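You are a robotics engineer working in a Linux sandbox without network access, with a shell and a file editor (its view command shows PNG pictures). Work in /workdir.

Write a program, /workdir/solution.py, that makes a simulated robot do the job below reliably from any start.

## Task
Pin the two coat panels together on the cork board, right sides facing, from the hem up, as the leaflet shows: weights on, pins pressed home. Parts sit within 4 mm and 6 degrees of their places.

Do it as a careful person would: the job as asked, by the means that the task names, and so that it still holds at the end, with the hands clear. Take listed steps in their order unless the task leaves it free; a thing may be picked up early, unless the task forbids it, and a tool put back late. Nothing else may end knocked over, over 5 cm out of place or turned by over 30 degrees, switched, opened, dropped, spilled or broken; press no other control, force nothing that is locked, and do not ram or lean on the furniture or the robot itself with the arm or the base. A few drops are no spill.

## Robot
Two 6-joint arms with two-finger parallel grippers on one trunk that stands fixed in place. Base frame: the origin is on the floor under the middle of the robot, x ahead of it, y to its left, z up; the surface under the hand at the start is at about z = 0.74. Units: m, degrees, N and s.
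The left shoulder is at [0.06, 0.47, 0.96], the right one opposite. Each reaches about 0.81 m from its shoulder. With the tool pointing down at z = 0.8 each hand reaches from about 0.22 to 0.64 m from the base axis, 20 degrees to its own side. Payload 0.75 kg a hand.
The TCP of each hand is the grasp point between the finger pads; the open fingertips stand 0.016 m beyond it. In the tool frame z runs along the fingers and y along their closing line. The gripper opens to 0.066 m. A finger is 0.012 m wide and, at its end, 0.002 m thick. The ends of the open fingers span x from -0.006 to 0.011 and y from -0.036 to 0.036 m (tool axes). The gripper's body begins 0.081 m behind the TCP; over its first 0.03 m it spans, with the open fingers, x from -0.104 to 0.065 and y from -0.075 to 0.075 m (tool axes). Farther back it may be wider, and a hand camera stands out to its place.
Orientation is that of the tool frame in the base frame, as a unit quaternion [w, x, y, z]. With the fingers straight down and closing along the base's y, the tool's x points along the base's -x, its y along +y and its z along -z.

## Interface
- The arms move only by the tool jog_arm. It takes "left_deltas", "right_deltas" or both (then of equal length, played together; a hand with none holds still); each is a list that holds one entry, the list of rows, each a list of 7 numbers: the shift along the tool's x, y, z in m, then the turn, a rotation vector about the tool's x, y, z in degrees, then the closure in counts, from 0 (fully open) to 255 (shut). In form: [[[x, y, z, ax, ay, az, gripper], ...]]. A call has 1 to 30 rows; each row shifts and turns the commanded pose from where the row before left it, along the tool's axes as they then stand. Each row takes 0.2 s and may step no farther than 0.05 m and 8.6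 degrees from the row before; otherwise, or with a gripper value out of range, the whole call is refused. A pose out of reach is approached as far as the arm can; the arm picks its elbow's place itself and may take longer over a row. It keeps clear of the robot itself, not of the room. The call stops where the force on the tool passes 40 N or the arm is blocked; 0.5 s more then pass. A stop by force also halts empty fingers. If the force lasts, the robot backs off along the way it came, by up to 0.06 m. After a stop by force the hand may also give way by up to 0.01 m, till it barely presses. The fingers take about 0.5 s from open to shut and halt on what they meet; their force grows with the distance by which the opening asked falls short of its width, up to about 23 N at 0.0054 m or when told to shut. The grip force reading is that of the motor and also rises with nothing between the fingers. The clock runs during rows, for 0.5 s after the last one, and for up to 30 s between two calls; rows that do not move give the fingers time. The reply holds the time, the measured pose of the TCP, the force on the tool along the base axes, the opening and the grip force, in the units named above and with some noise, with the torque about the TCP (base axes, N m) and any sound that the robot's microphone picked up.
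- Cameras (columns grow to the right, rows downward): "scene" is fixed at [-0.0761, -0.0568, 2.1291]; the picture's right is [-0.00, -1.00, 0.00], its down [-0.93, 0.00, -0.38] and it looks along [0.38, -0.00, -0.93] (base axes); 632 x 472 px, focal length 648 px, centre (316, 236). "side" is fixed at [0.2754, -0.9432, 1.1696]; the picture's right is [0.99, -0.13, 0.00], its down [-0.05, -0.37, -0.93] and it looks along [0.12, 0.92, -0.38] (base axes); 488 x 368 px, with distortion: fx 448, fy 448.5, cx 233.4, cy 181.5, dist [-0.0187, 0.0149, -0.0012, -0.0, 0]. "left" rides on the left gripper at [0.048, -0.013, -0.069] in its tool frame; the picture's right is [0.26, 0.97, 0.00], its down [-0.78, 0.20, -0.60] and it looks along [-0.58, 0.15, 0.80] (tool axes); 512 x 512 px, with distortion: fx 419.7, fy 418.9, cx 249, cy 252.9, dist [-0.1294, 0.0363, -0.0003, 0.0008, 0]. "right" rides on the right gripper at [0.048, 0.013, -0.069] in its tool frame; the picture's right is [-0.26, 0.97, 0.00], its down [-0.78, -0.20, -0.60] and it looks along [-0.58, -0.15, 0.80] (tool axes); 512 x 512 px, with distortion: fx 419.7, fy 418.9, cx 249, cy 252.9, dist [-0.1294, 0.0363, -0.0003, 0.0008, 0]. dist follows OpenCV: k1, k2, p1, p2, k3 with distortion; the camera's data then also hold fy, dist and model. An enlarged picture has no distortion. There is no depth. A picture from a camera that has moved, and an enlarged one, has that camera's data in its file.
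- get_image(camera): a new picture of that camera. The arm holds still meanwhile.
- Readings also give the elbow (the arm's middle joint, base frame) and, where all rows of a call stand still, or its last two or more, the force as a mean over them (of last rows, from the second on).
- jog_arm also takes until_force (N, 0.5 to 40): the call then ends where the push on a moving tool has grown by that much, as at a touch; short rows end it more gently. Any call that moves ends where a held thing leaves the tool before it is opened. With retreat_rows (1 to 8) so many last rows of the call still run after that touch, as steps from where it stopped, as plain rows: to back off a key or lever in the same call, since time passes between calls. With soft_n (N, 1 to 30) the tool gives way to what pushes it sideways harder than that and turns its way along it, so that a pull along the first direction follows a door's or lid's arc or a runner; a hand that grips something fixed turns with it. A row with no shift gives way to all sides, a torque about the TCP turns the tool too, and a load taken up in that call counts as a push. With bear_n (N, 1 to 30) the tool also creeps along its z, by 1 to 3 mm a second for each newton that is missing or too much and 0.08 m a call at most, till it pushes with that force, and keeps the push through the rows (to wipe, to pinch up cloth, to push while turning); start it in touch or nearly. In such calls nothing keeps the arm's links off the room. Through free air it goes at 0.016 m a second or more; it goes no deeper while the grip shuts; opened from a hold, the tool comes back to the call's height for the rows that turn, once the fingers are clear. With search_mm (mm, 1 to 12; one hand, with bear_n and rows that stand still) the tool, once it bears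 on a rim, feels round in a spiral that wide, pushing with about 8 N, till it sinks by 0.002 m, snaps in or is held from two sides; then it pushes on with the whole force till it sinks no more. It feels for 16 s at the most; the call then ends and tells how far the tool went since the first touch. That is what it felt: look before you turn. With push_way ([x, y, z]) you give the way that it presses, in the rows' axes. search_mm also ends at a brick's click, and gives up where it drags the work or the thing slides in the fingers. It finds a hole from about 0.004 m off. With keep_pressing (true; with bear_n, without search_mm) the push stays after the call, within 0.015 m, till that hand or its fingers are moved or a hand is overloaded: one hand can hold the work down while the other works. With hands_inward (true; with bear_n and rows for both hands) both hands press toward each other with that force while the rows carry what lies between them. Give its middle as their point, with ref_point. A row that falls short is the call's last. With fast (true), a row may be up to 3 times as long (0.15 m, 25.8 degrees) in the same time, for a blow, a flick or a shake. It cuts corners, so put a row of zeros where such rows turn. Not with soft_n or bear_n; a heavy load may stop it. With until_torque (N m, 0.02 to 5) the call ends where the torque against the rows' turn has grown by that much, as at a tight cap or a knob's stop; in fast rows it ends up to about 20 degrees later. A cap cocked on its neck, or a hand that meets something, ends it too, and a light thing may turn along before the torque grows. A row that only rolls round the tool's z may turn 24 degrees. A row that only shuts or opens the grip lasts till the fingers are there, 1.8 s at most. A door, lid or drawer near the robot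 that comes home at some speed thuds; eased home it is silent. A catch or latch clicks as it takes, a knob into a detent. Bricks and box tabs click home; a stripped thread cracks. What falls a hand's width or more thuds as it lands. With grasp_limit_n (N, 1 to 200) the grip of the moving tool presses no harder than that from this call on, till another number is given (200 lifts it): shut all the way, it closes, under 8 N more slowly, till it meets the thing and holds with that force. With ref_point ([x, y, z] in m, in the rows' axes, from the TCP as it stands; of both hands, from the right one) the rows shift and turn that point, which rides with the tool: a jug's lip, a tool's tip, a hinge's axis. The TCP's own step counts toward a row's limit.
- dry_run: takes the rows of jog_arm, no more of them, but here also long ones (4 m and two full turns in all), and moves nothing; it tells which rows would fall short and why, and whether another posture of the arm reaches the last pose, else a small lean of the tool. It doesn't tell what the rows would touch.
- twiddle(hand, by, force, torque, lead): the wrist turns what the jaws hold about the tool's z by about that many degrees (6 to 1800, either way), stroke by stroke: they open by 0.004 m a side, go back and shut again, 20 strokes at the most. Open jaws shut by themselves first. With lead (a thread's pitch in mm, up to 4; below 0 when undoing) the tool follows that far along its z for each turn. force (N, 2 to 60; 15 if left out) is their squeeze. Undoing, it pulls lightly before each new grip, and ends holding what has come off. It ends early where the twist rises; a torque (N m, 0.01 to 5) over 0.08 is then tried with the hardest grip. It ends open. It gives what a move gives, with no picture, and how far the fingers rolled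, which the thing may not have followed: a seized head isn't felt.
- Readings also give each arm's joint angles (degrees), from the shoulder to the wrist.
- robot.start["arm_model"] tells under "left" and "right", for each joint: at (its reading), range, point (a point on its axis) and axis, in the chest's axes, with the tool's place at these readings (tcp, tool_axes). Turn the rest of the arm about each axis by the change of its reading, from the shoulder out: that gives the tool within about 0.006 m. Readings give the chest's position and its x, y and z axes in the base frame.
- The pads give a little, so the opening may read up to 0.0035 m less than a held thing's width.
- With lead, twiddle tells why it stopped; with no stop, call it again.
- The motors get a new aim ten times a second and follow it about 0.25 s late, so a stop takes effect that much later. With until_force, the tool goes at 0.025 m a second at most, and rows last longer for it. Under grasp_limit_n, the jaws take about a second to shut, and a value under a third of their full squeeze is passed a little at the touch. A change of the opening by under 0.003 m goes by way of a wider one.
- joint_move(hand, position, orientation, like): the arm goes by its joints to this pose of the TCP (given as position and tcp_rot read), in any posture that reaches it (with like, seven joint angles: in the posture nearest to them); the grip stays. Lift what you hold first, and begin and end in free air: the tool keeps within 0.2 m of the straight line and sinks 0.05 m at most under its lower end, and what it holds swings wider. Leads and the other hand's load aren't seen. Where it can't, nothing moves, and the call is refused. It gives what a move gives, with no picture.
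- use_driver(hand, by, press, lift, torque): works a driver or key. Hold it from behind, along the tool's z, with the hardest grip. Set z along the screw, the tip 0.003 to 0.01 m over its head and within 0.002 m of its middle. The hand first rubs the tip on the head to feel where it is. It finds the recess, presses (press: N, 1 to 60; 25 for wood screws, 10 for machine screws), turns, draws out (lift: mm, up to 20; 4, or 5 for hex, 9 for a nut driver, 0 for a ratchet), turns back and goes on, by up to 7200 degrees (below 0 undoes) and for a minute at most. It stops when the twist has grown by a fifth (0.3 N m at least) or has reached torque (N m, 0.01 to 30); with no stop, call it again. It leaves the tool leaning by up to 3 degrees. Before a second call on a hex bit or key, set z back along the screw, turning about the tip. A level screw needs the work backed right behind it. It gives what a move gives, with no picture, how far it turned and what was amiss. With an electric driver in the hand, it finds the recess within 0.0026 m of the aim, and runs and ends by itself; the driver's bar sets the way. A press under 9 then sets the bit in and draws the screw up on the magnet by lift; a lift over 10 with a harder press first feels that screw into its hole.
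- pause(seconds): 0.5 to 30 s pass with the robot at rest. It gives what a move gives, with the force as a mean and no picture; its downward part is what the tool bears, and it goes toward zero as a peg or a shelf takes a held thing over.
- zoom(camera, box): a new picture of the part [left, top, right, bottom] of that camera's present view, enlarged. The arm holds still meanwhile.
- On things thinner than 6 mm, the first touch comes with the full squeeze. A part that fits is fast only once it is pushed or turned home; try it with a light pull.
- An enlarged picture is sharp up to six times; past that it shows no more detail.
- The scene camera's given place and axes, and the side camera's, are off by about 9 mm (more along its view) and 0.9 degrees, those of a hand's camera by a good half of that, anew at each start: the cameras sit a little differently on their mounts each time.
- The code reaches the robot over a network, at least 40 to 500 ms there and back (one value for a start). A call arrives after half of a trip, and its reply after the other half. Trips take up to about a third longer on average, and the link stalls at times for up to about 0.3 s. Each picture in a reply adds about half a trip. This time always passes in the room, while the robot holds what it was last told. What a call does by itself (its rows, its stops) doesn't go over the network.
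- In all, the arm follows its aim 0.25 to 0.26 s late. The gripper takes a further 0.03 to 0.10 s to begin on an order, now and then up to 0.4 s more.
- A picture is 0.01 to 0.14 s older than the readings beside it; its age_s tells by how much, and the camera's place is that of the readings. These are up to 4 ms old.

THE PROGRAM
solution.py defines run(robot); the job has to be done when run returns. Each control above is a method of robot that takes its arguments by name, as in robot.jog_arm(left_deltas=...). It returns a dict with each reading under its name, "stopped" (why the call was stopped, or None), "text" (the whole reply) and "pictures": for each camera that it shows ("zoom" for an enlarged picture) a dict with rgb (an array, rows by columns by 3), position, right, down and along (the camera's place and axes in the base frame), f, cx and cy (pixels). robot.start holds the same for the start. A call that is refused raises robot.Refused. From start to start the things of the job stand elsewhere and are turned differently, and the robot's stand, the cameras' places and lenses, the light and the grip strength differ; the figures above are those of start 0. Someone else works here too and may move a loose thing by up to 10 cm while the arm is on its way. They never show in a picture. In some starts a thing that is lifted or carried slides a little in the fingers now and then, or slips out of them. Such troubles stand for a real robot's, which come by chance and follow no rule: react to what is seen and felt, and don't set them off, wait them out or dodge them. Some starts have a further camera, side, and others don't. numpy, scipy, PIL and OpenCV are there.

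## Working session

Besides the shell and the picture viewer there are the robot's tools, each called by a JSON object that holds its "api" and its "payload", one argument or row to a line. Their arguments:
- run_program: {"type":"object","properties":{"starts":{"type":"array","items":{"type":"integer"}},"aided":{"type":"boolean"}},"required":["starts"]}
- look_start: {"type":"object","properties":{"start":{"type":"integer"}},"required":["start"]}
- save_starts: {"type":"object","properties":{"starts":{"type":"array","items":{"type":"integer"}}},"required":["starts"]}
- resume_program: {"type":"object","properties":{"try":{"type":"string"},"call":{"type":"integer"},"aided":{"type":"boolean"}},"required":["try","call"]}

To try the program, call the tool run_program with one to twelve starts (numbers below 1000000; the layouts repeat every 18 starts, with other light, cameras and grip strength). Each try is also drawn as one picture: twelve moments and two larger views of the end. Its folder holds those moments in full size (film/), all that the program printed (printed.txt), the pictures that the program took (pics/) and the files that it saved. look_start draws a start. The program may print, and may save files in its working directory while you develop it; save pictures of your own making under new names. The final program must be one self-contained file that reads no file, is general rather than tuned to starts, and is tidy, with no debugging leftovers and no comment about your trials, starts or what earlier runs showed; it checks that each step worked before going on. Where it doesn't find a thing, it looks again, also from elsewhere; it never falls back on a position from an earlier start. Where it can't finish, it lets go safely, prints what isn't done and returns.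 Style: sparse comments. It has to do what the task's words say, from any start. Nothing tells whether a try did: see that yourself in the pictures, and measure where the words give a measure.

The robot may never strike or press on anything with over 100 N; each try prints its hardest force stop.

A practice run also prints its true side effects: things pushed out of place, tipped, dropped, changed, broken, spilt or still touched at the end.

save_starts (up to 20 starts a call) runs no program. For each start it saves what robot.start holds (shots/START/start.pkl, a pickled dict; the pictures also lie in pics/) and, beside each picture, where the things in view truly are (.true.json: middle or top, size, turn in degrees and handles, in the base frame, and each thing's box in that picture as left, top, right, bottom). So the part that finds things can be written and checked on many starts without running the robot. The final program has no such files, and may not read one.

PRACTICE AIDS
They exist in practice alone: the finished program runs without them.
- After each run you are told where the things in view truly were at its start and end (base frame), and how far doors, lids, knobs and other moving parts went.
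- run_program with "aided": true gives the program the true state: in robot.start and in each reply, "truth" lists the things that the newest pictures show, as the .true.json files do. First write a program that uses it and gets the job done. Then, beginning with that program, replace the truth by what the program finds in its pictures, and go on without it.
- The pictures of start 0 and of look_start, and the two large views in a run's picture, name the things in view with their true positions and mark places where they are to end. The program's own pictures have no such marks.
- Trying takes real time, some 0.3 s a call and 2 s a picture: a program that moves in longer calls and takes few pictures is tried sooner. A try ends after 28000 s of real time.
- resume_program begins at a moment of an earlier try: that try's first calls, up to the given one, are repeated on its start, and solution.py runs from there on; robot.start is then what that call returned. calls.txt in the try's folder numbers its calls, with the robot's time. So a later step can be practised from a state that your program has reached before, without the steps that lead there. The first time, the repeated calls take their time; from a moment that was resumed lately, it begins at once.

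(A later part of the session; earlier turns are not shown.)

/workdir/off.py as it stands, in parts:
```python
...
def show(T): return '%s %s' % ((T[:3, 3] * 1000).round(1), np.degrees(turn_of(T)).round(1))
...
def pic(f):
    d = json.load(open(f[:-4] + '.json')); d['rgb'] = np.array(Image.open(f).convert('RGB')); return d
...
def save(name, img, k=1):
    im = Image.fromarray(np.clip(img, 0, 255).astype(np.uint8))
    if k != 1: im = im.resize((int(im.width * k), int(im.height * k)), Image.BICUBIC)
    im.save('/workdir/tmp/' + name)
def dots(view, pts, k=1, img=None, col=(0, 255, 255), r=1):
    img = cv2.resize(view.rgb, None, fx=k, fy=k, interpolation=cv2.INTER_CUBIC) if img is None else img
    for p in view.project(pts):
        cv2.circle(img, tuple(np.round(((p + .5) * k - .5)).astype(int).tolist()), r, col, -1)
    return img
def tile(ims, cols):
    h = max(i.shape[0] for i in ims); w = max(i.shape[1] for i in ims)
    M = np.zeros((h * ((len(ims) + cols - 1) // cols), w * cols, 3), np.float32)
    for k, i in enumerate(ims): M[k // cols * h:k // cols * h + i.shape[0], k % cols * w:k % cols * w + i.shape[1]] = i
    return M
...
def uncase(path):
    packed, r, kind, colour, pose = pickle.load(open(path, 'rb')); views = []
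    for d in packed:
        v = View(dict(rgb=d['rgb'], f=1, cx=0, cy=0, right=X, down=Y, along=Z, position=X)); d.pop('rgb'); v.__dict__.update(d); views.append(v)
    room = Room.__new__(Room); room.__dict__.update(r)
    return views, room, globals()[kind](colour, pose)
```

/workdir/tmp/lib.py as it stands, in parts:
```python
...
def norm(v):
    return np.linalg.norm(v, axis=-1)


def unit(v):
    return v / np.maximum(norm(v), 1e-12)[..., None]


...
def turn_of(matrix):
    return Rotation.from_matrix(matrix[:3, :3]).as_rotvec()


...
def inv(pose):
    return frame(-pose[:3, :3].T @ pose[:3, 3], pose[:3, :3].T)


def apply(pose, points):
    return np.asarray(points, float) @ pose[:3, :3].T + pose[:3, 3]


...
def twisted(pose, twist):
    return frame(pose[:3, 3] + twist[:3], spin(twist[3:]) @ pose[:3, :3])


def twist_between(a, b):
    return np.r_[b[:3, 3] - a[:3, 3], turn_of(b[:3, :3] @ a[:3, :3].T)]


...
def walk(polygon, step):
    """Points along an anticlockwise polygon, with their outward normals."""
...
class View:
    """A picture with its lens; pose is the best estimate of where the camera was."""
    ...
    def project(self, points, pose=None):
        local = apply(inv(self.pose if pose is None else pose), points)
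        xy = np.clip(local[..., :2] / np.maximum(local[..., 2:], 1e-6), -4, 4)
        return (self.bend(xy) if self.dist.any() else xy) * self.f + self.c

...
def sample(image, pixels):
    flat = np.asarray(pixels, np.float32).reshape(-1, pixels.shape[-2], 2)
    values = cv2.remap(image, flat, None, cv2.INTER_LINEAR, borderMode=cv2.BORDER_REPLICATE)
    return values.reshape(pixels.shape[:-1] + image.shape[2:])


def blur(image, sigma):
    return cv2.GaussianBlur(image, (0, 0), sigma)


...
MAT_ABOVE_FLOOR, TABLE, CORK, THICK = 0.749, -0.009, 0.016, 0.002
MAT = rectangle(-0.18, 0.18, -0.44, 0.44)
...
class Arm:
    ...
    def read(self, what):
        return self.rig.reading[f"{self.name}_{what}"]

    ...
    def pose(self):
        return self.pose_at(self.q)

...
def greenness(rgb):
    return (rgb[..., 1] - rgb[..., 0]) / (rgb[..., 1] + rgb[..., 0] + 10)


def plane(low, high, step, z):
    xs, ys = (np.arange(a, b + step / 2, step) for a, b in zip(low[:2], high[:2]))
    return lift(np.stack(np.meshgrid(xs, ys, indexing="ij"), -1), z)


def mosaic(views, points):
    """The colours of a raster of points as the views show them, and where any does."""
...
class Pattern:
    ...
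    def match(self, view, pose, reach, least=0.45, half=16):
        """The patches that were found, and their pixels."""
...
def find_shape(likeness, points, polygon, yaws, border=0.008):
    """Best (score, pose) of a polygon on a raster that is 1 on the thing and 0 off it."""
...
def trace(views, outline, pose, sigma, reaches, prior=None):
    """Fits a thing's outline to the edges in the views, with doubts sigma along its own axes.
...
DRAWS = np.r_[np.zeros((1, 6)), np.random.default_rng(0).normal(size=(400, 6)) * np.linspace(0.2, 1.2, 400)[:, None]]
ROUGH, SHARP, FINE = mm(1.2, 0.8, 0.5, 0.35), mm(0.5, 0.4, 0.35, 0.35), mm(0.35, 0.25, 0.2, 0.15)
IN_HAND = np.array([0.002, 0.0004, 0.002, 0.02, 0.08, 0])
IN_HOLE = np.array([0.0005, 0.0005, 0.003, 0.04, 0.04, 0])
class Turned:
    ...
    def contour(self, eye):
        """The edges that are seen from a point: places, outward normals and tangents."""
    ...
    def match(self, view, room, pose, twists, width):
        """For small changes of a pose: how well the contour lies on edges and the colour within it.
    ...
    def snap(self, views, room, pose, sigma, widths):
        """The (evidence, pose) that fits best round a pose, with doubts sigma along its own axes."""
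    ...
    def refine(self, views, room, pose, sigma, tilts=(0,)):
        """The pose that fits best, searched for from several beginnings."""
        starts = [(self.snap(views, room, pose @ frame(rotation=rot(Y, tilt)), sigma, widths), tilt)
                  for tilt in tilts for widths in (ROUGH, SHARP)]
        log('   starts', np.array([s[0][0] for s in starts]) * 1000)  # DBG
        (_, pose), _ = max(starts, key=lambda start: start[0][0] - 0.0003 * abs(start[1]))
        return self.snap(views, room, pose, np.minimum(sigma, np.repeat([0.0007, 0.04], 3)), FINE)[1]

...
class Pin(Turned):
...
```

View /workdir/tmp/m.png

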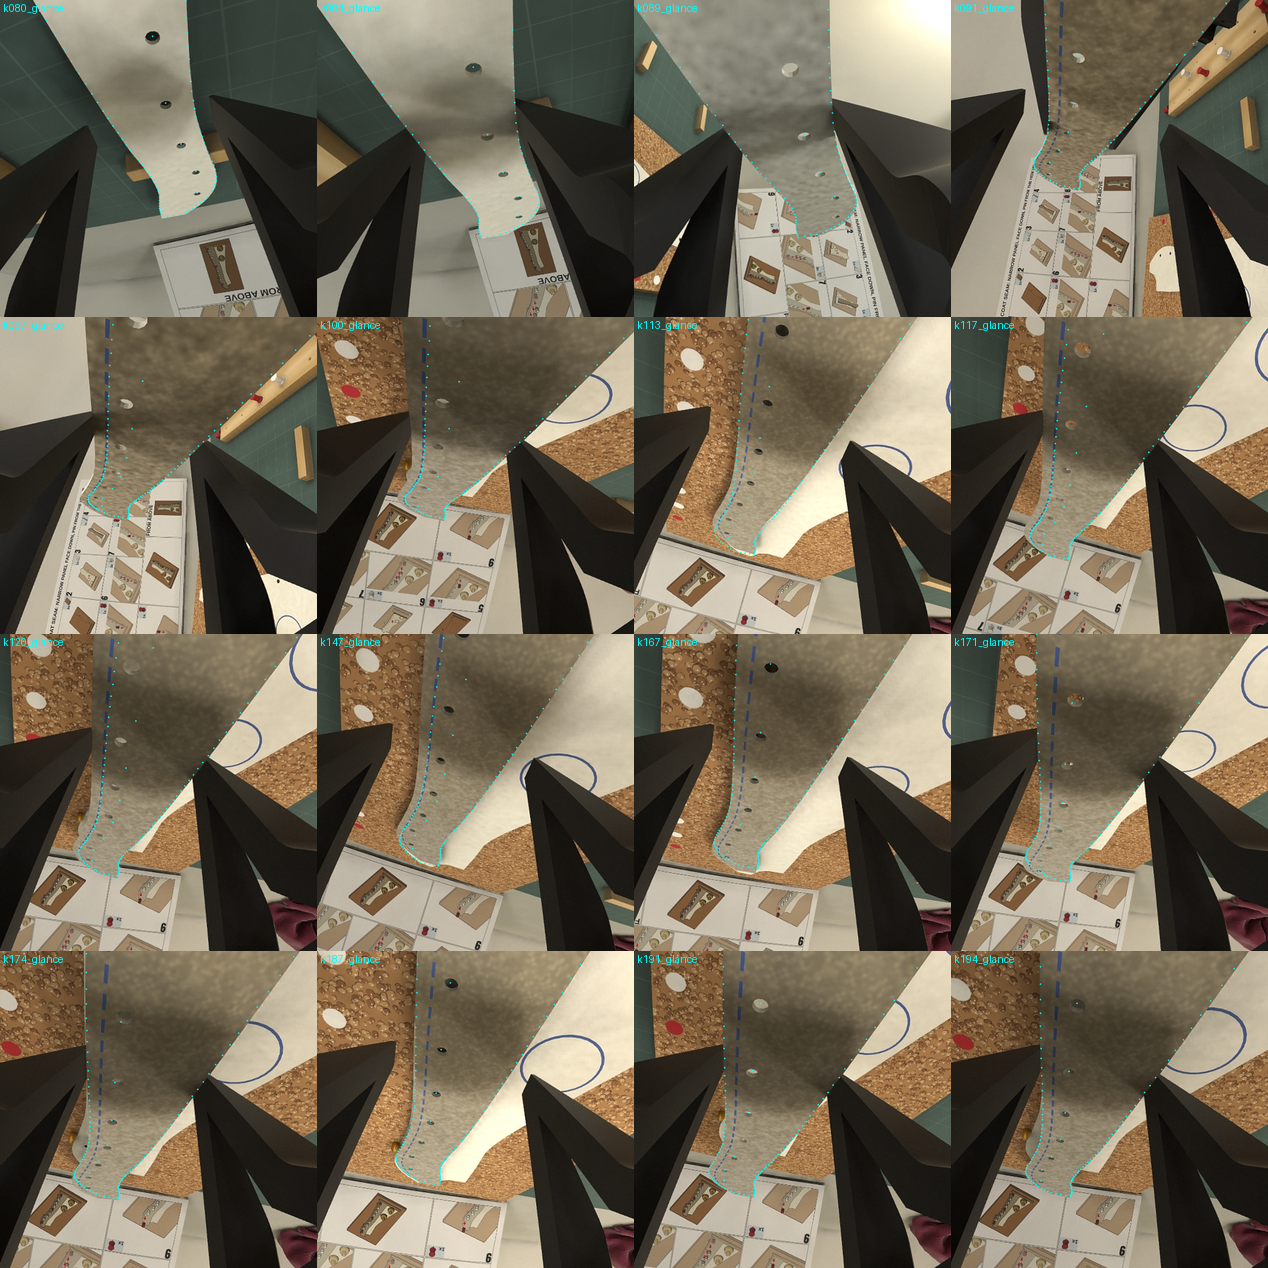

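```bash
cd /workdir && for a in "47 136 145" "48 160 169" "39 237 246"; do set -- $a; W=130 ./R 045_start$1 $2 $3 "fix|cheapest|seen|board|dump|TRUTH|loose|starts"; done; grep -h WEIGHT runs/045*/log.txt | tr -s ' ' | cut -d' ' -f4-8 | xargs; W=110 ./R 045_start46 100 180 "fix|cheapest|seen|board|dump|shown|TRUTH|[lr] miss|loose|starts"; for d in runs/045*; do echo $(grep "glance" $d/log.txt | awk '{print $4}'); done
```

```text
137 shown brass weight 0.756 0.976 231 [56.4 455. 47.2] [-17. 16.7 89.] [-0. 0.37 0.93]
137 held [-0.1 -0. -0.1] [0.1 1. -0.] 0.03
140 shown brass weight 0.754 0.976 230 [-52.2 16.6 40.9] [-0.1 0.4 -43.3] [0.01 -0. 1.]
140 held [-0.1 -0.1 -0.] [-0.3 0.2 -0.] 0.03
141 l miss [-0.7 0.7 2.] 0.3 F [-8 8 -2] o 30.4
142 l miss [1.6 -1. 1.4] 0.2 F [1 0 -2] o 30.4
145 inspect brass weight [-51.77 16.17 32.] now [2.85 -1.12 -0.] 0.0
145 shown brass weight 0.743 0.952 246 [-48.9 15.1 32.] [-0. -0. -0.] [-0. 0. 1.]
145 FAILURE the weight is not on its ring
161 shown brass weight 0.783 0.976 213 [39.2 458.2 46.8] [-14.4 15.4 89.2] [0.01 0.33 0.95]
161 held [0.4 1. 0.5] [-0.6 4.2 -0.] 0.031
164 shown brass weight 0.775 0.976 216 [-117.6 28.5 45.4] [0.1 0.6 -57.3] [0.01 -0.01 1.]
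164 held [-0.1 -0.1 -0.1] [-0.3 0.1 0.] 0.031
165 l miss [-0.5 0.9 0.9] 0.3 F [1 -3 -2] o 30.8
166 l miss [-0.4 0.2 0.9] 0.1 F [-1 2 -2] o 30.8
169 inspect brass weight [-114.77 25.13 32.] now [-1.51 2.5 -0.] 0.0
169 shown brass weight 0.737 1.0 250 [-116.3 27.6 32.] [-0. 0. 0.] [0. 0. 1.]
169 FAILURE the weight is not on its ring
238 shown brass weight 0.736 0.952 222 [-41.9 402. 52.2] [0.3 -0.5 -10.] [-0.01 -0. 1.]
238 held [0.8 0.6 1.2] [0.1 -0.7 0.] 0.03
241 shown brass weight 0.723 0.929 239 [-52.3 16.5 41.9] [-0.1 0.8 -46.1] [0.01 -0. 1.]
241 held [-0.1 -0.1 -0.1] [-0.2 0.4 0.] 0.03
242 l miss [0.3 1.8 0.8] 0.4 F [4 -5 -1] o 30.5
243 l miss [0.1 2. 0.7] 0.0 F [-4 4 -2] o 30.5
246 inspect brass weight [-51.78 16.14 32.] now [-0.33 2.88 -0.] 0.0
246 shown brass weight 0.756 0.952 271 [-52.1 19. 32.] [-0. -0. -0.] [-0. 0. 1.]
246 FAILURE the weight is not on its ring
[ 0.2 -0.08 -0. ] [ 1.2 0.11 -0. ] [ 0.23 0.37 -0. ] [ 1.01 0.16 -0. ] [ 0.37 1.48 -0. ] [ 1.32 0.44 -0. ] [ 0.91 -1.11 -0. ] [-0.22 0.05 -0. ] 0.0 [ 0.52 -0.67 -0. ] [-0.86 0.44 -0. ] 0.0 [-0.77 -0.17 -0. ] 0.0 [-0.45 -0.01 -0. ] 0.0 [-0.86 0.56 -0. ] 0.0 [-0.55 0.54 -0. ] 0.0 [ 0.11 -0.39 -0. ] [-1.3 -1.37 -0. ] 0.0 [ 0.54 -0.04 -0. ] [ 1.07 -0.01 -0. ] [ 0.96 -0.26 -0. ] [ 0.48 0.17 -0. ] [-1.54 -0.13 -0. ] 0.0 [ 0.89 1.21 -0. ] [-1.46 0.04 -0. ] 0.0 [ 0.94 1.08 -0. ] [ 0.33 -1.12 -0. ] [-0.19 -0.72 -0. ] 0.0 [ 0.06 -0.83 -0. ] [-0.25 -0.16 -0. ] 0.0
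103 glance 0.994 [-0.4 -1.1 -0.6] [-0.5 -0.2 0.1]
107 glance 0.986 [0.2 -0.3 -0.3] [-0.2 0.1 0.]
109 REFUSED joint_move it found no way there; nothing moved
114 glance 0.784 [-0.1 0. 0.2] [0.6 0. 0.]
116 glance 0.914 [-0.2 -0.7 1.2] [-1. -0.9 -0.1]
122 glance 0.84 [1.2 -1.1 -0.4] [-0.7 -0. 0.9]
122 REFUSED joint_move it found no way there; nothing moved
125 glance 0.862 [0.2 -0.4 0.5] [1. 0.3 -0.1]
129 let go at [0.1 2.2 1.9] [0.1 -0.4 0.3]
136 narrow panel 0.892 [-0.2 18.9 0.] [0. -0. 0.3]
136 wide panel 1.0 [-0.1 -0. 0.] [0. -0. -0.]
136 push right [-1.55 23.59 20.12] [-0.53 -0.55 20.12] 25.0
147 narrow panel 0.9 [1.8 1. 0.] [0. -0. -1.1]
147 wide panel 1.0 [0.7 -0. -0.] [-0. 0. 0.2]
147 push right [129.47 28.66 19.22] [123.97 25.14 19.22] 40.0
159 narrow panel 0.902 [1.6 1.2 0.] [-0. -0. -1.2]
159 wide panel 1.0 [0. 0.2 0.] [0. -0. 0.1]
159 push right [-69.95 5.49 18.] [-72.49 -2.52 18.] 0.0
167 narrow panel 0.941 [1.3 -0.2 -0.] [-0. -0. -0.]
167 wide panel 1.0 [-0.1 0.1 0.] [0. -0. 0.1]
167 push right [158.55 2.01 21.83] [151.77 0.5 21.83] 50.0
180 narrow panel 0.927 [-0.1 0.2 -0.] [-0. 0. -0.3]
180 wide panel 1.0 [0. 0.1 0.] [0. -0. 0.1]
180 STEP 4 lay the narrow panel True clock 432.6
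180 fetch left brass weight 0.044 tilt 0.0 h -8.0
1.0 1.0 1.0 1.0 0.935 0.837 0.892 0.567 0.591 0.442 0.566 0.573 0.512 0.597 0.607 0.589 0.903 0.92 0.92
1.0 0.985 0.977 0.981 0.961 0.8 0.841 0.813 0.764 0.961 0.678 0.866
1.0 1.0 0.992 0.988 0.956 0.856 0.947 0.926 0.882 0.937 0.835 0.875
0.939 0.981 0.981 0.982 0.974 0.871 0.853 0.851 0.877
1.0 0.992 0.985 0.994 0.986 0.784 0.914 0.84 0.862
0.992 1.0 0.977 0.982 0.876 0.764 0.884 0.91 0.885
0.985 1.0 0.985 0.994 0.969 0.785 0.847 0.775 0.725
1.0 0.985 1.0 0.978 0.986 1.0 0.984 0.756 0.924 0.863 0.796
```

```bash
cd /workdir && grep -h "\] mat" runs/04[45]*/log.txt | tr -s ' ' | cut -c1-90; cat > tmp/t7.py <<'E'
exec(open('/workdir/off.py').read())
fs=sorted(glob.glob('runs/045_start39/pics/*_scene.png'))[1:6]; print(fs)
ims=[]
for f in (fs[0],fs[4]):
    view=View(pic(f))
    points = plane((0.05, -0.85), (1.0, 0.85), 0.005, MAT_ABOVE_FLOOR)
    green = (greenness(mosaic([view], points)[0]) > 0.04).astype(np.uint8)
    green = cv2.morphologyEx(cv2.morphologyEx(green, cv2.MORPH_OPEN, np.ones((3, 3))), cv2.MORPH_CLOSE, np.ones((9, 9)))
    score, mat = find_shape(green, points, MAT, np.arange(-30, 30.1, 1), 0.016)
    rim, normals = walk(MAT, 0.008)
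    outline = rim, -normals, 0.003 * np.cross(Z, normals), np.full(len(rim), 0.002)
    view.soft = np.dstack([100 * np.clip(greenness(view.soft) / 0.08, 0, 1)] * 3)
    sl,share,_ = trace([view], lambda *_: outline, mat, [0.02] * 6, (0.02, 0.01, 0.006))
    print(score,show(mat),show(sl),share)
    ims+=[dots(view,apply(sl,rim))[100:380],view.soft[100:380]*2.5]
save('m.png',tile(ims,2))
E
python3 tmp/t7.py
```

```text
[14 28/5] mat 379 394 [-7.4 -3.7 3.7] [-0.2 0.3 -0.1]
[13 27/5] mat 392 397 [-17. -2.3 12.2] [-0.2 0.7 -0.2]
[15 19/4] mat 345 376 [ 7.8 -5.9 4.6] [-0.3 -0.4 0.1]
[15 21/5] mat 402 415 [-0.9 -7. 3. ] [-0.4 0.1 -0. ]
[12 15/4] mat 418 421 [17.3 -8.6 6.8] [-0.4 -0.6 0.2]
[14 26/5] mat 389 404 [3. 4.5 0.8] [ 0.2 -0.1 0. ]
[15 30/5] mat 402 417 [-0. -0.5 1.4] [-0.1 0. -0. ]
[13 16/4] mat 367 383 [-13.1 -4.2 5.9] [-0.2 0.6 -0.1]
[13 26/5] mat 451 465 [ -7.5 -15.6 5.2] [-0.7 0.3 -0.1]
[13 27/5] mat 20 106 [ 8.2 10.8 -2. ] [ 0.4 -0.5 -0.2]
[25 59/9] mat 18 93 [-0.1 23.5 0.4] [ 1. -0.1 -0.6]
[37 84/13] mat 21 96 [14. 18.1 2.2] [ 0.8 -0.7 -0.3]
[49 102/17] mat 25 88 [19.3 18.1 2.1] [ 0.8 -1. -0.2]
[61 120/21] mat 371 387 [ 3.6 -3.2 2.1] [-0.2 -0.1 0.1]
[15 30/5] mat 354 383 [14.1 -7.3 9.1] [-0.5 -0.7 0.2]
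[14 22/5] mat 398 400 [ 0.9 -10.1 2.3] [-0.4 -0. 0. ]
[12 23/5] mat 426 428 [12.8 -3.9 6.7] [-0.2 -0.5 0.1]
[14 17/5] mat 409 423 [ -1.9 -26.9 9.4] [-1.4 0.1 -0. ]
[15 28/5] mat 355 381 [11.8 -7.5 7.6] [-0.4 -0.6 0.1]
[13 16/5] mat 380 390 [-2.7 0.7 2.3] [ 0. 0.1 -0. ]
['runs/045_start39/pics/003_scene.png', 'runs/045_start39/pics/015_scene.png', 'runs/045_start39/pics/016_scene.png', 'runs/045_start39/pics/028_scene.png', 'runs/045_start39/pics/029_scene.png']
0.56203085 [525.  20. 749.] [0. 0. 0.] [515.   27.8 766.1] [-4.4 -3.4 -1.8] 0.8903225806451613
0.56404305 [525.  15. 749.] [0. 0. 0.] [515.2  28.2 766. ] [-4.5 -3.2 -1.9] 0.8870967741935484
```

View /workdir/tmp/m.png

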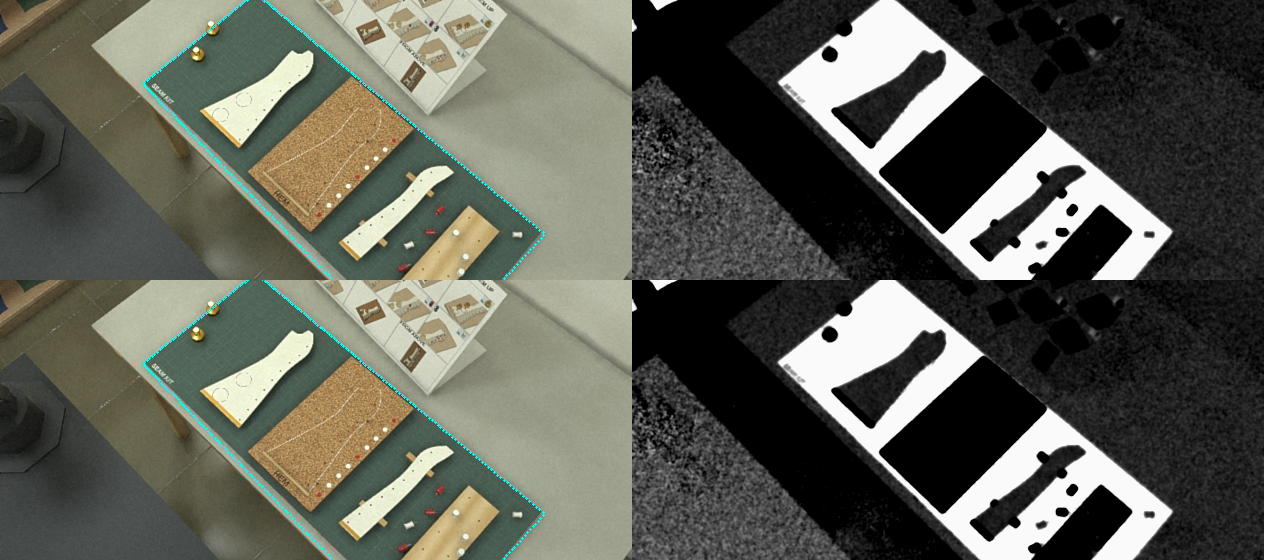

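{"api": "save_starts", "payload": {
  "starts": [200,201,202,203,204,205,206,207,208,209,210,211,212,213,214,215,216,217,218,219]
}}

```text
shots/200: start.pkl, pics/000_scene.true.json, pics/000_right.true.json, pics/000_left.true.json, pics/000_side.true.json
shots/201: start.pkl, pics/000_scene.true.json, pics/000_right.true.json, pics/000_left.true.json, pics/000_side.true.json
shots/202: start.pkl, pics/000_scene.true.json, pics/000_right.true.json, pics/000_left.true.json, pics/000_side.true.json
shots/203: start.pkl, pics/000_scene.true.json, pics/000_right.true.json, pics/000_left.true.json, pics/000_side.true.json
shots/204: start.pkl, pics/000_scene.true.json, pics/000_right.true.json, pics/000_left.true.json, pics/000_side.true.json
shots/205: start.pkl, pics/000_scene.true.json, pics/000_right.true.json, pics/000_left.true.json, pics/000_side.true.json
shots/206: start.pkl, pics/000_scene.true.json, pics/000_right.true.json, pics/000_left.true.json, pics/000_side.true.json
shots/207: start.pkl, pics/000_scene.true.json, pics/000_right.true.json, pics/000_left.true.json, pics/000_side.true.json
shots/208: start.pkl, pics/000_scene.true.json, pics/000_right.true.json, pics/000_left.true.json, pics/000_side.true.json
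shots/209: start.pkl, pics/000_scene.true.json, pics/000_right.true.json, pics/000_left.true.json, pics/000_side.true.json
shots/210: start.pkl, pics/000_scene.true.json, pics/000_right.true.json, pics/000_left.true.json, pics/000_side.true.json
shots/211: start.pkl, pics/000_scene.true.json, pics/000_right.true.json, pics/000_left.true.json, pics/000_side.true.json
shots/212: start.pkl, pics/000_scene.true.json, pics/000_right.true.json, pics/000_left.true.json, pics/000_side.true.json
shots/213: start.pkl, pics/000_scene.true.json, pics/000_right.true.json, pics/000_left.true.json, pics/000_side.true.json
shots/214: start.pkl, pics/000_scene.true.json, pics/000_right.true.json, pics/000_left.true.json, pics/000_side.true.json
shots/215: start.pkl, pics/000_scene.true.json, pics/000_right.true.json, pics/000_left.true.json, pics/000_side.true.json
shots/216: start.pkl, pics/000_scene.true.json, pics/000_right.true.json, pics/000_left.true.json, pics/000_side.true.json
shots/217: start.pkl, pics/000_scene.true.json, pics/000_right.true.json, pics/000_left.true.json, pics/000_side.true.json
shots/218: start.pkl, pics/000_scene.true.json, pics/000_right.true.json, pics/000_left.true.json, pics/000_side.true.json
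shots/219: start.pkl, pics/000_scene.true.json, pics/000_right.true.json, pics/000_left.true.json, pics/000_side.true.json
```

```bash
cd /workdir; cat mont.py; cat tmp/ed.py
```

```text
import sys
from PIL import Image, ImageDraw
def mont(out, files, cols, scale=1.0):
    ims=[Image.open(f).convert('RGB') for f in files]
    if scale!=1: ims=[i.resize((int(i.width*scale),int(i.height*scale)),Image.LANCZOS) for i in ims]
    w=max(i.width for i in ims);h=max(i.height for i in ims)
    rows=(len(ims)+cols-1)//cols
    M=Image.new('RGB',(w*cols,h*rows))
    d=ImageDraw.Draw(M)
    for k,i in enumerate(ims):
        M.paste(i,((k%cols)*w,(k//cols)*h))
        d.text(((k%cols)*w+3,(k//cols)*h+2),'/'.join(files[k].split('/')[-3:]).replace('pics/','').replace('.png',''),fill=(0,255,255))
    M.save(out)
if __name__=='__main__':
    mont(sys.argv[1],sys.argv[4:],int(sys.argv[2]),float(sys.argv[3]))
def sub(f, a, b):
    s = open('/workdir/src/'+f).read(); assert s.count(a) == 1, (f, a, s.count(a)); open('/workdir/src/'+f,'w').write(s.replace(a, b))
def cut(f, a, b, new):
    """replaces from a up to (not including) b"""
    s = open('/workdir/src/'+f).read(); i = s.index(a); j = s.index(b, i + 1) if b else len(s)
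    open('/workdir/src/'+f,'w').write(s[:i] + new + s[j:])
```

```bash
cd /workdir && cp -r src tmp/src_045 && cat > tmp/t8.py <<'E'
exec(open('/workdir/off.py').read())
fs=sorted(glob.glob('shots/*/pics/000_scene.png'))+[sorted(glob.glob(d+'/pics/*_scene.png'))[1] for d in sorted(glob.glob('runs/045*'))]
ims=[]
for f in fs:
    view=View(pic(f))
    points = plane((0.05, -0.85), (1.0, 0.85), 0.005, MAT_ABOVE_FLOOR)
    G=greenness(blur(mosaic([view], points)[0],1))
    green = (greenness(mosaic([view], points)[0]) > 0.04).astype(np.uint8)
    green = cv2.morphologyEx(cv2.morphologyEx(green, cv2.MORPH_OPEN, np.ones((3, 3))), cv2.MORPH_CLOSE, np.ones((9, 9)))
    score, mat = find_shape(green, points, MAT, np.arange(-30, 30.1, 2), 0.016)
    rim, normals = walk(MAT, 0.008)
    outline = rim, -normals, 0.003 * np.cross(Z, normals), np.full(len(rim), 0.002)
    g=greenness(view.soft)
    a,b=(np.percentile(sample(g,view.project(apply(mat,rim+k*normals))),70) for k in (.025,-.025))
    out=[]
    for soft in (100*np.clip(g/.08,0,1), 100*np.clip((g-a)/(b-a),.25,.75)+100):
        view.soft = np.dstack([soft] * 3)
        sl,share,_ = trace([view], lambda *_: outline, mat, [0.02] * 6, (0.02, 0.01, 0.006))
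        out.append('%.1f/%.2f'%(np.degrees(norm(turn_of(sl))),share))
    print(f.split('/')[1],'%.2f %.3f %.3f'%(score,a,b),*out,end=' | ')
    if f.split('/')[1][0]=='2' and len(f.split('/')[1])==3: ims.append(cv2.resize(dots(view,apply(sl,rim[::3])),None,fx=.5,fy=.5,interpolation=cv2.INTER_AREA))
save('m.png',tile(ims,5))
E
python3 tmp/t8.py
```

```text
0 0.43 -0.022 0.076 0.5/0.84 0.6/0.83 | 1 0.49 -0.018 0.082 0.9/0.95 1.3/0.90 | 10 0.47 -0.034 0.063 1.1/0.89 1.0/0.89 | 100 0.42 -0.016 0.081 1.0/0.88 0.8/0.86 | 1000 0.47 -0.015 0.081 0.7/0.89 0.7/0.80 | 1003 0.52 -0.022 0.076 0.5/0.88 0.8/0.88 | 101 0.53 -0.021 0.076 1.3/0.92 1.2/0.92 | 1018 0.57 -0.004 0.093 0.7/0.96 1.3/0.94 | 102 0.44 -0.019 0.078 0.5/0.91 0.9/0.90 | 11 0.39 -0.025 0.072 1.4/0.83 1.6/0.82 | 12 0.52 -0.022 0.074 1.1/0.97 1.3/0.96 | 13 0.45 -0.033 0.061 1.1/0.81 0.9/0.82 | 14 0.54 -0.019 0.076 1.0/0.97 1.0/0.96 | 15 0.51 -0.018 0.081 1.3/0.93 1.4/0.92 | 16 0.48 -0.028 0.067 0.8/0.78 0.8/0.77 | 17 0.50 -0.001 0.094 1.2/0.95 1.0/0.83 | 18 0.51 0.005 0.100 0.9/0.95 0.8/0.84 | 19 0.46 -0.018 0.075 0.4/0.74 0.4/0.72 | 2 0.49 -0.029 0.065 1.3/0.87 1.3/0.87 | 20 0.47 -0.032 0.064 1.2/0.88 1.1/0.87 | 200 0.43 -0.044 0.051 1.5/0.90 1.2/0.92 | 201 0.54 -0.020 0.078 0.8/0.92 1.1/0.92 | 202 0.50 -0.026 0.072 0.7/0.92 0.8/0.92 | 203 0.54 -0.018 0.080 0.7/0.98 0.9/0.94 | 204 0.39 -0.019 0.076 1.0/0.89 1.2/0.84 | 205 0.52 -0.021 0.076 1.2/0.96 1.3/0.95 | 206 0.43 -0.020 0.076 0.6/0.85 0.8/0.84 | 207 0.48 -0.005 0.093 1.3/0.92 1.4/0.81 | 208 0.37 -0.021 0.076 1.5/0.82 1.9/0.80 | 209 0.00 -0.073 -0.071 30.0/0.00 30.3/0.30 | 210 0.55 0.008 0.106 1.3/0.98 1.4/0.92 | 211 0.44 -0.035 0.062 1.3/0.83 1.2/0.84 | 212 0.50 -0.028 0.069 0.9/0.89 0.9/0.88 | 213 0.46 -0.034 0.062 1.4/0.87 1.3/0.87 | 214 0.48 -0.016 0.079 1.6/0.87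 1.0/0.80 | 215 0.53 -0.029 0.067 0.9/0.95 0.9/0.95 | 216 0.49 -0.003 0.093 1.0/0.97 1.0/0.88 | 217 0.50 -0.013 0.085 1.1/0.90 1.4/0.83 | 218 0.51 -0.018 0.080 0.9/0.94 1.2/0.93 | 219 0.46 -0.012 0.086 1.1/0.92 1.7/0.82 | 28 0.48 -0.023 0.076 0.6/0.90 0.8/0.85 | 3 0.51 -0.007 0.089 0.5/0.97 1.0/0.96 | 37 0.51 -0.027 0.071 0.5/0.86 0.5/0.85 | 38 0.48 -0.022 0.074 1.2/0.85 1.3/0.83 | 4 0.41 -0.021 0.075 1.0/0.88 1.0/0.82 | 5 0.50 -0.032 0.066 1.2/0.84 1.2/0.84 | 6 0.41 0.007 0.102 0.2/0.96 0.7/0.84 | 7 0.46 -0.016 0.078 0.6/0.85 0.8/0.84 | 8 0.39 -0.033 0.062 2.3/0.78 2.2/0.78 | 9 0.51 -0.019 0.079 1.0/0.95 1.4/0.91 | 045_start37 0.54 -0.028 0.071 0.4/0.95 0.4/0.93 | 045_start39 0.56 0.010 0.109 5.9/0.89 0.5/0.91 | 045_start40 0.49 -0.036 0.060 1.5/0.91 1.3/0.93 | 045_start44 0.55 -0.018 0.081 0.8/0.99 0.6/0.97 | 045_start46 0.52 -0.024 0.074 1.3/0.95 1.5/0.91 | 045_start47 0.42 -0.043 0.049 0.8/0.99 0.4/0.99 | 045_start48 0.52 -0.035 0.063 0.7/0.98 0.6/0.98 | 045_start51 0.55 -0.010 0.090 0.4/1.00 0.7/0.92 | 
```

View /workdir/tmp/m.png

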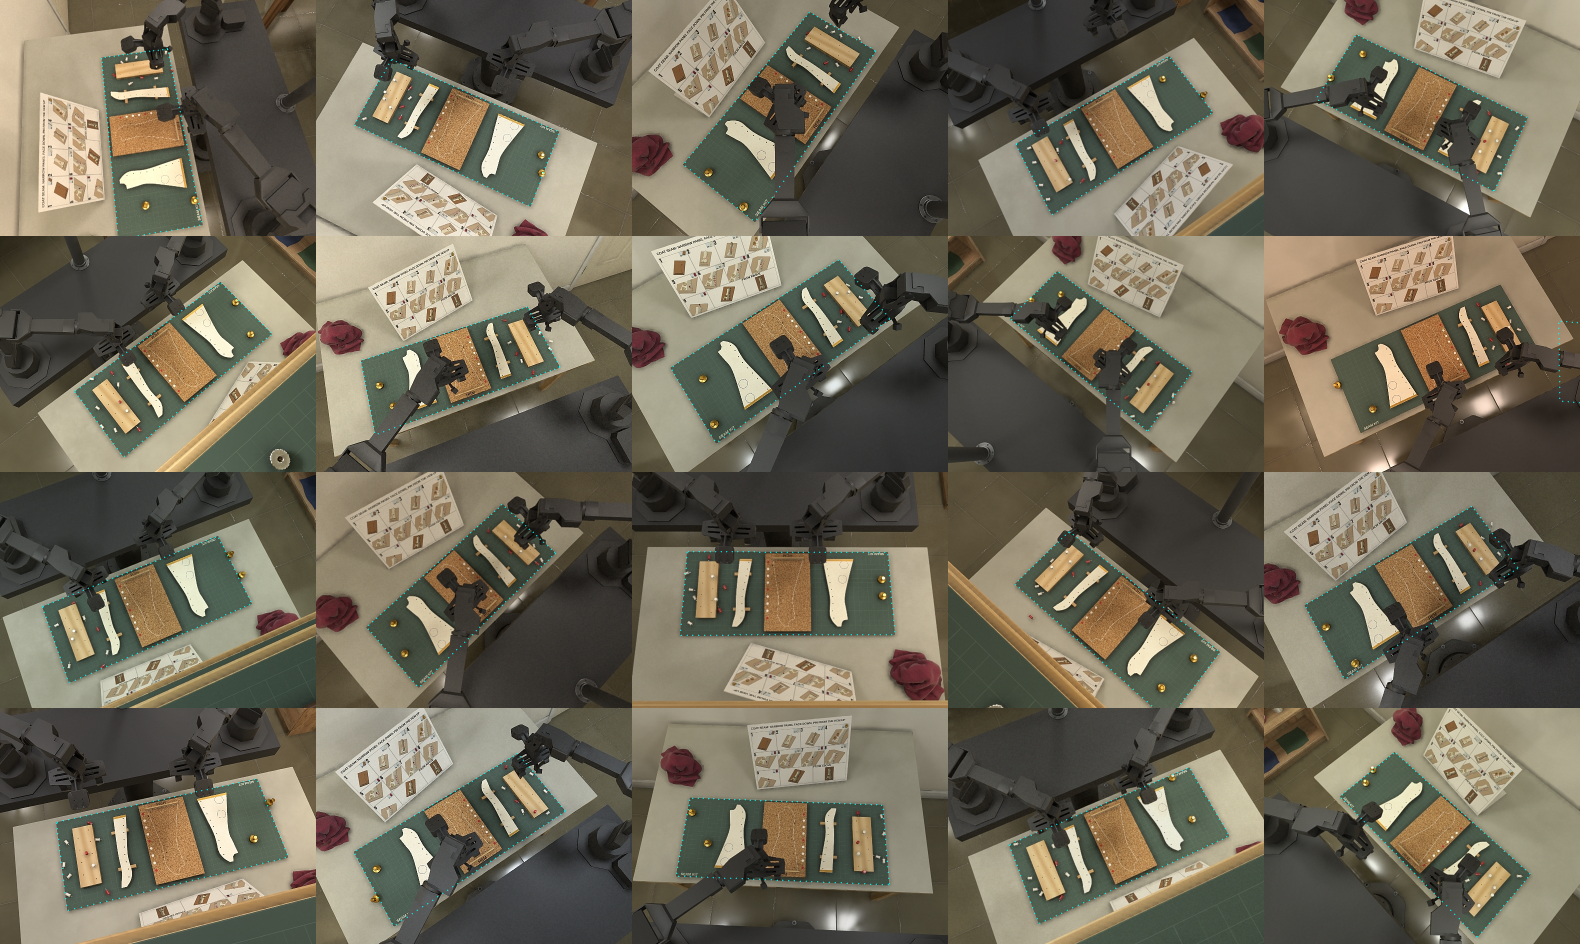

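```bash
cd /workdir && cat > tmp/t9.py <<'E'
exec(open('/workdir/off.py').read())
def matcol(rgb):
    c=blur(rgb,2)[::4,::4].reshape(-1,3); g=greenness(c)
    m=g>np.percentile(g,98)-.035
    return np.median(c[m],0),m.mean()
R={}
for d in sorted(glob.glob('shots/*')):
    for cam in ('scene','left','right'):
        c,s=matcol(View(pic(d+'/pics/000_%s.png'%cam)).rgb); R.setdefault(cam,[]).append([c[0]/c[1],c[2]/c[1],c[1],s,int(d[6:])])
for cam,r in R.items():
    r=np.array(r); print(cam); print(np.percentile(r[:,:4],[0,5,25,50,75,95,100],axis=0).T); print(r[r[:,4]==209], r[np.argsort(-r[:,0])[:4]].ravel())
print(np.corrcoef([np.array(R[c])[:,0] for c in R]))
for d in sorted(glob.glob('runs/045*')):
    for cam in ('left','right'):
        o=[matcol(View(pic(f)).rgb) for f in sorted(glob.glob(d+'/pics/*_%s.png'%cam))[1:8]]
        print(d[-2:],cam[0],' '.join('%.2f/%.2f/%d/%d%%'%(c[0]/c[1],c[2]/c[1],c[1],s*100) for c,s in o[:5]))
E
python3 tmp/t9.py | tr -s ' '
```

```text
scene
[[ 0.81 0.82 0.85 0.86 0.87 0.88 0.97]
 [ 0.79 0.81 0.84 0.85 0.86 0.9 0.91]
 [ 67.27 75.42 80.42 86.21 94.38 102.72 109.3 ]
 [ 0.05 0.06 0.08 0.09 0.12 0.19 0.21]]
[[ 0.97 0.79 78.62 0.09 209. ]] [ 0.97 0.79 78.62 0.09 209. 0.9 0.82 97.98 0.09 200. 0.88 0.8 75.34 0.2 213. 0.88 0.85 84.89 0.06 8. ]
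left
[[ 0.8 0.81 0.84 0.85 0.87 0.9 0.93]
 [ 0.8 0.81 0.83 0.85 0.87 0.89 0.91]
 [ 60.87 71.74 80.18 89.06 96.79 106.76 116.98]
 [ 0.12 0.15 0.17 0.19 0.22 0.25 0.31]]
[[ 0.86 0.82 84.76 0.17 209. ]] [ 0.93 0.81 81.8 0.17 211. 0.91 0.81 82.72 0.25 204. 0.91 0.81 105.86 0.22 14. 0.9 0.86 108.46 0.2 201. ]
right
[[ 0.77 0.8 0.84 0.86 0.88 0.98 1.12]
 [ 0.75 0.79 0.82 0.85 0.87 0.91 0.92]
 [ 66.36 69.38 77. 80.16 85.83 98.57 104.22]
 [ 0.14 0.18 0.21 0.23 0.25 0.62 0.89]]
[[ 0.89 0.77 80.96 0.22 209. ]] [ 1.12 0.75 79.39 0.89 1. 1.04 0.79 89.17 0.89 37. 1.02 0.79 80.05 0.89 217. 0.94 0.8 74.99 0.22 211. ]
[[1. 0.29 0.11]
 [0.29 1. 0.16]
 [0.11 0.16 1. ]]
37 l 0.86/0.86/85/16% 0.86/0.86/82/23% 0.87/0.86/84/7% 0.86/0.86/84/14% 0.86/0.87/80/8%
37 r 0.83/0.88/91/9% 0.82/0.88/72/17% 0.82/0.88/65/20% 0.83/0.87/80/12% 0.82/0.87/72/13%
39 l 0.85/0.84/85/18% 0.86/0.84/81/22% 0.86/0.84/89/14% 0.86/0.83/78/10% 0.86/0.84/86/11%
39 r 0.84/0.85/101/7% 0.84/0.86/85/19% 0.84/0.86/91/8% 0.84/0.85/94/9% 0.84/0.85/81/46%
40 l 0.85/0.85/56/13% 0.86/0.84/61/24% 0.86/0.84/63/12% 0.86/0.86/72/11% 0.86/0.86/73/9%
40 r 0.88/0.84/71/8% 0.88/0.85/83/9% 0.88/0.85/86/12% 0.89/0.84/73/10% 0.88/0.84/62/9%
44 l 0.84/0.88/78/10% 0.85/0.87/84/17% 0.85/0.86/81/14% 0.85/0.87/80/22% 0.84/0.88/95/8%
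44 r 0.85/0.86/85/12% 0.84/0.88/85/23% 0.84/0.87/87/15% 0.84/0.88/96/17% 0.84/0.86/85/21%
46 l 0.86/0.86/82/16% 0.85/0.86/76/26% 0.85/0.86/76/12% 0.86/0.85/81/8% 0.85/0.86/88/10%
46 r 0.83/0.87/69/10% 0.83/0.87/63/15% 0.84/0.89/76/5% 0.84/0.87/69/13% 0.82/0.87/58/16%
47 l 0.90/0.82/87/16% 0.90/0.82/94/18% 0.90/0.82/88/14% 0.90/0.82/82/14% 0.90/0.82/81/17%
47 r 0.88/0.83/95/8% 0.89/0.83/84/21% 0.89/0.83/97/8% 0.89/0.82/81/11% 0.89/0.84/111/6%
48 l 0.89/0.85/77/11% 0.89/0.85/95/20% 0.89/0.85/86/13% 0.89/0.85/86/11% 0.89/0.85/82/11%
48 r 0.90/0.82/81/8% 0.90/0.83/79/23% 0.90/0.82/80/12% 0.90/0.83/72/20% 0.89/0.83/80/10%
51 l 0.88/0.86/84/9% 0.88/0.85/72/25% 0.88/0.86/74/9% 0.87/0.86/80/10% 0.88/0.86/77/11%
51 r 0.93/0.81/67/6% 0.93/0.82/73/4% 0.93/0.80/58/21% 0.94/0.80/67/14% 0.93/0.81/73/18%
```

```bash
cd /workdir && cat > tmp/t10.py <<'E'
exec(open('/workdir/off.py').read())
log=lambda *a:None
cases=['40/c322_check','51/c461_check','51/c357_sight','39/c406_held','39/c438_held']
ims=[]; rng=np.random.default_rng(1)
for c in cases:
    v,room,pin=uncase('runs/045_start%s.pkl'%c); sg=IN_HOLE if 'check' in c else IN_HAND
    p0=pin.refine(v,room,pin.pose,sg,(0,) if 'check' in c else (0,-14,14))
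    e0=pin.snap(v,room,p0,np.full(6,1e-6),FINE[:1])[0]
    r=[]
    for k in range(25):
        g=pin.pose@twisted(np.eye(4),rng.normal(size=6)*np.array([.001,.001,.001,.04,.04,0]))
        r.append(pin.snap(v,room,g,np.array([.001,.001,.001,.05,.05,0]),SHARP))
    e,p=max(r,key=lambda x:x[0])
    print(c,round(e0*1000,1),show(inv(pin.pose)@p0),'|',np.sort([x[0] for x in r])[::-6]*1000,show(inv(pin.pose)@p))
    ims+=[dots(v[-1],apply(q,pin.contour(apply(inv(q),v[-1].pose[:3,3]))[0][::2]),.6,img=cv2.resize(255*(v[-1].rgb/255)**.6,None,fx=.6,fy=.6,interpolation=cv2.INTER_AREA)) for q in (p0,p)]
save('m.png',tile(ims[::2]+ims[1::2],5))
E
python3 tmp/t10.py | tr -s ' '
```

```text
40/c322_check -3.1 [0.6 0.5 0.7] [ 0.3 0.4 -0. ] | [-0.04 -1.37 -2.44 -3.11 -7.83] [ 0.6 0.6 -1. ] [ 2. -0.3 0. ]
51/c461_check -7.6 [-0.1 0.2 1. ] [-2.8 1.7 0. ] | [ -3.27 -7.25 -8.96 -9.94 -14.97] [-0.1 0.2 0.5] [-6.1 5.3 0.1]
51/c357_sight -17.0 [ 0.1 -0.4 0.3] [-0.6 1. -0. ] | [-15.42 -18.41 -20.08 -26.63 -33.51] [ 0.1 -0.4 0.2] [-2.2 0.5 0. ]
39/c406_held -13.4 [-3.5 -1. 0.1] [ 1.9 -2.2 0. ] | [ 1.25 -5.65 -9.53 -15.11 -26.14] [ 2.2 -1.4 0.3] [2.3 2.9 0. ]
39/c438_held -8.7 [-0.6 -1.1 3.3] [ 1.9 1.5 -0. ] | [ -8.02 -8.84 -11.79 -16.83 -31.33] [ 0.9 -1.5 0.3] [3.3 5.4 0. ]
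```

View /workdir/tmp/m.png

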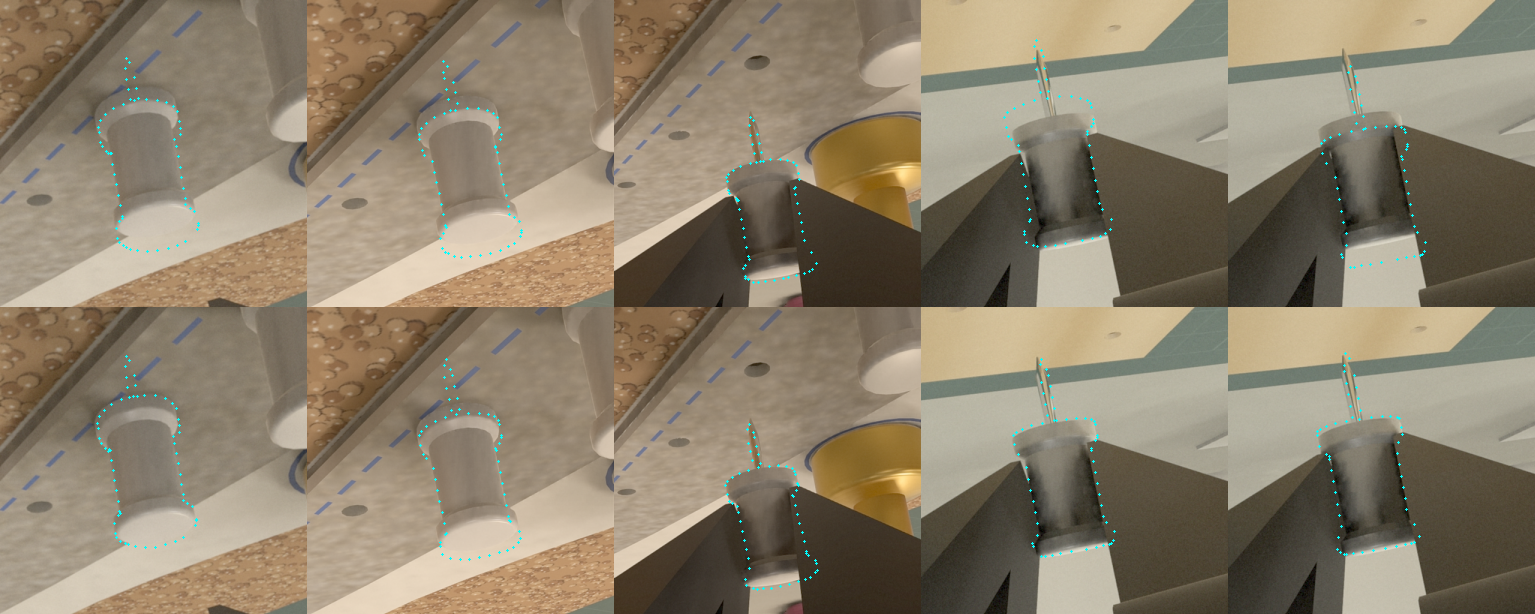

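```bash
cd /workdir && cat > tmp/t11.py <<'E'
exec(open('/workdir/off.py').read())
log=lambda *a:None
kind=sys.argv[1]
C=[(f,*uncase(f)) for f in sorted(glob.glob('runs/045*/c*_%s.pkl'%kind)) if '44/' not in f]
C=[c for c in C if c[3].colour=='white']
def fitting(pin,v,room,p): return pin.match(v, room, p, DRAWS * np.repeat([0.0004, 0], 3), 0.00035)[0].max()
for cr in ((),(8,),(4,5,8),(4,5,6,7,8),(4,7,8)):
    Pin.creases=cr; R=[]
    for f,v,room,pin in C:
        if kind=='check': p=pin.refine(v,room,pin.pose,IN_HOLE)
        else: p=pin.refine(v,room,pin.pose,IN_HAND*(1,2,1,1,1,1),(0,-8,8))
        d=twist_between(np.eye(4),inv(pin.pose)@p)
        ray=apply(inv(pin.pose),v[-1].pose[:3,3]); across=unit(np.cross(ray,Y))
        R.append([d[:3]@across*1000,d[1]*1000,d[2]*1000,np.degrees(d[4]),fitting(pin,v[-1],room,p)])
    R=np.array(R); print(kind,cr,len(R),'mean',R.mean(0),'std',R.std(0),'low',np.sort(R[:,4])[:6],flush=True)
E
python3 tmp/t11.py check > tmp/o1.txt & python3 tmp/t11.py held > tmp/o2.txt; wait; cat tmp/o1.txt tmp/o2.txt | tr -s ' '
```

```text
check () 38 mean [ 0.23 0.29 -0.31 -0.29 0.49] std [0.8 0.45 0.9 1.03 0.08] low [0.33 0.34 0.35 0.36 0.37 0.39]
check (8,) 38 mean [ 0.64 0.27 -0.8 -0.39 0.52] std [0.36 0.41 0.45 0.82 0.07] low [0.38 0.39 0.4 0.4 0.42 0.42]
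check (4, 5, 8) 38 mean [ 0.75 0.19 -0.88 -0.32 0.56] std [0.39 0.33 0.44 0.61 0.06] low [0.46 0.46 0.46 0.46 0.47 0.47]
check (4, 5, 6, 7, 8) 38 mean [ 0.67 0.18 -0.78 -0.32 0.52] std [0.49 0.37 0.54 0.75 0.07] low [0.36 0.37 0.42 0.43 0.43 0.45]
check (4, 7, 8) 38 mean [ 0.56 0.23 -0.68 -0.95 0.53] std [0.51 0.36 0.61 0.77 0.07] low [0.35 0.38 0.39 0.42 0.44 0.44]
held () 69 mean [ 0.1 -0.11 -0.17 1.78 0.56] std [1.31 0.68 1.32 3.81 0.14] low [0.21 0.21 0.24 0.24 0.26 0.28]
held (8,) 69 mean [ 0.14 -0.12 -0.27 3.09 0.53] std [1.11 0.67 1.05 3.93 0.12] low [0.23 0.26 0.28 0.31 0.33 0.33]
held (4, 5, 8) 69 mean [ 0.22 -0.04 -0.41 1.8 0.48] std [1.21 0.66 1.2 4.24 0.11] low [0.14 0.2 0.22 0.24 0.24 0.28]
held (4, 5, 6, 7, 8) 69 mean [ 0.05 -0.04 -0.11 1.09 0.4 ] std [1.17 0.7 1.13 3.23 0.1 ] low [0.1 0.13 0.16 0.16 0.21 0.22]
held (4, 7, 8) 69 mean [ 0.17 -0.03 -0.32 2.18 0.46] std [1.1 0.67 1.07 4.25 0.11] low [0.17 0.2 0.22 0.24 0.25 0.26]
```

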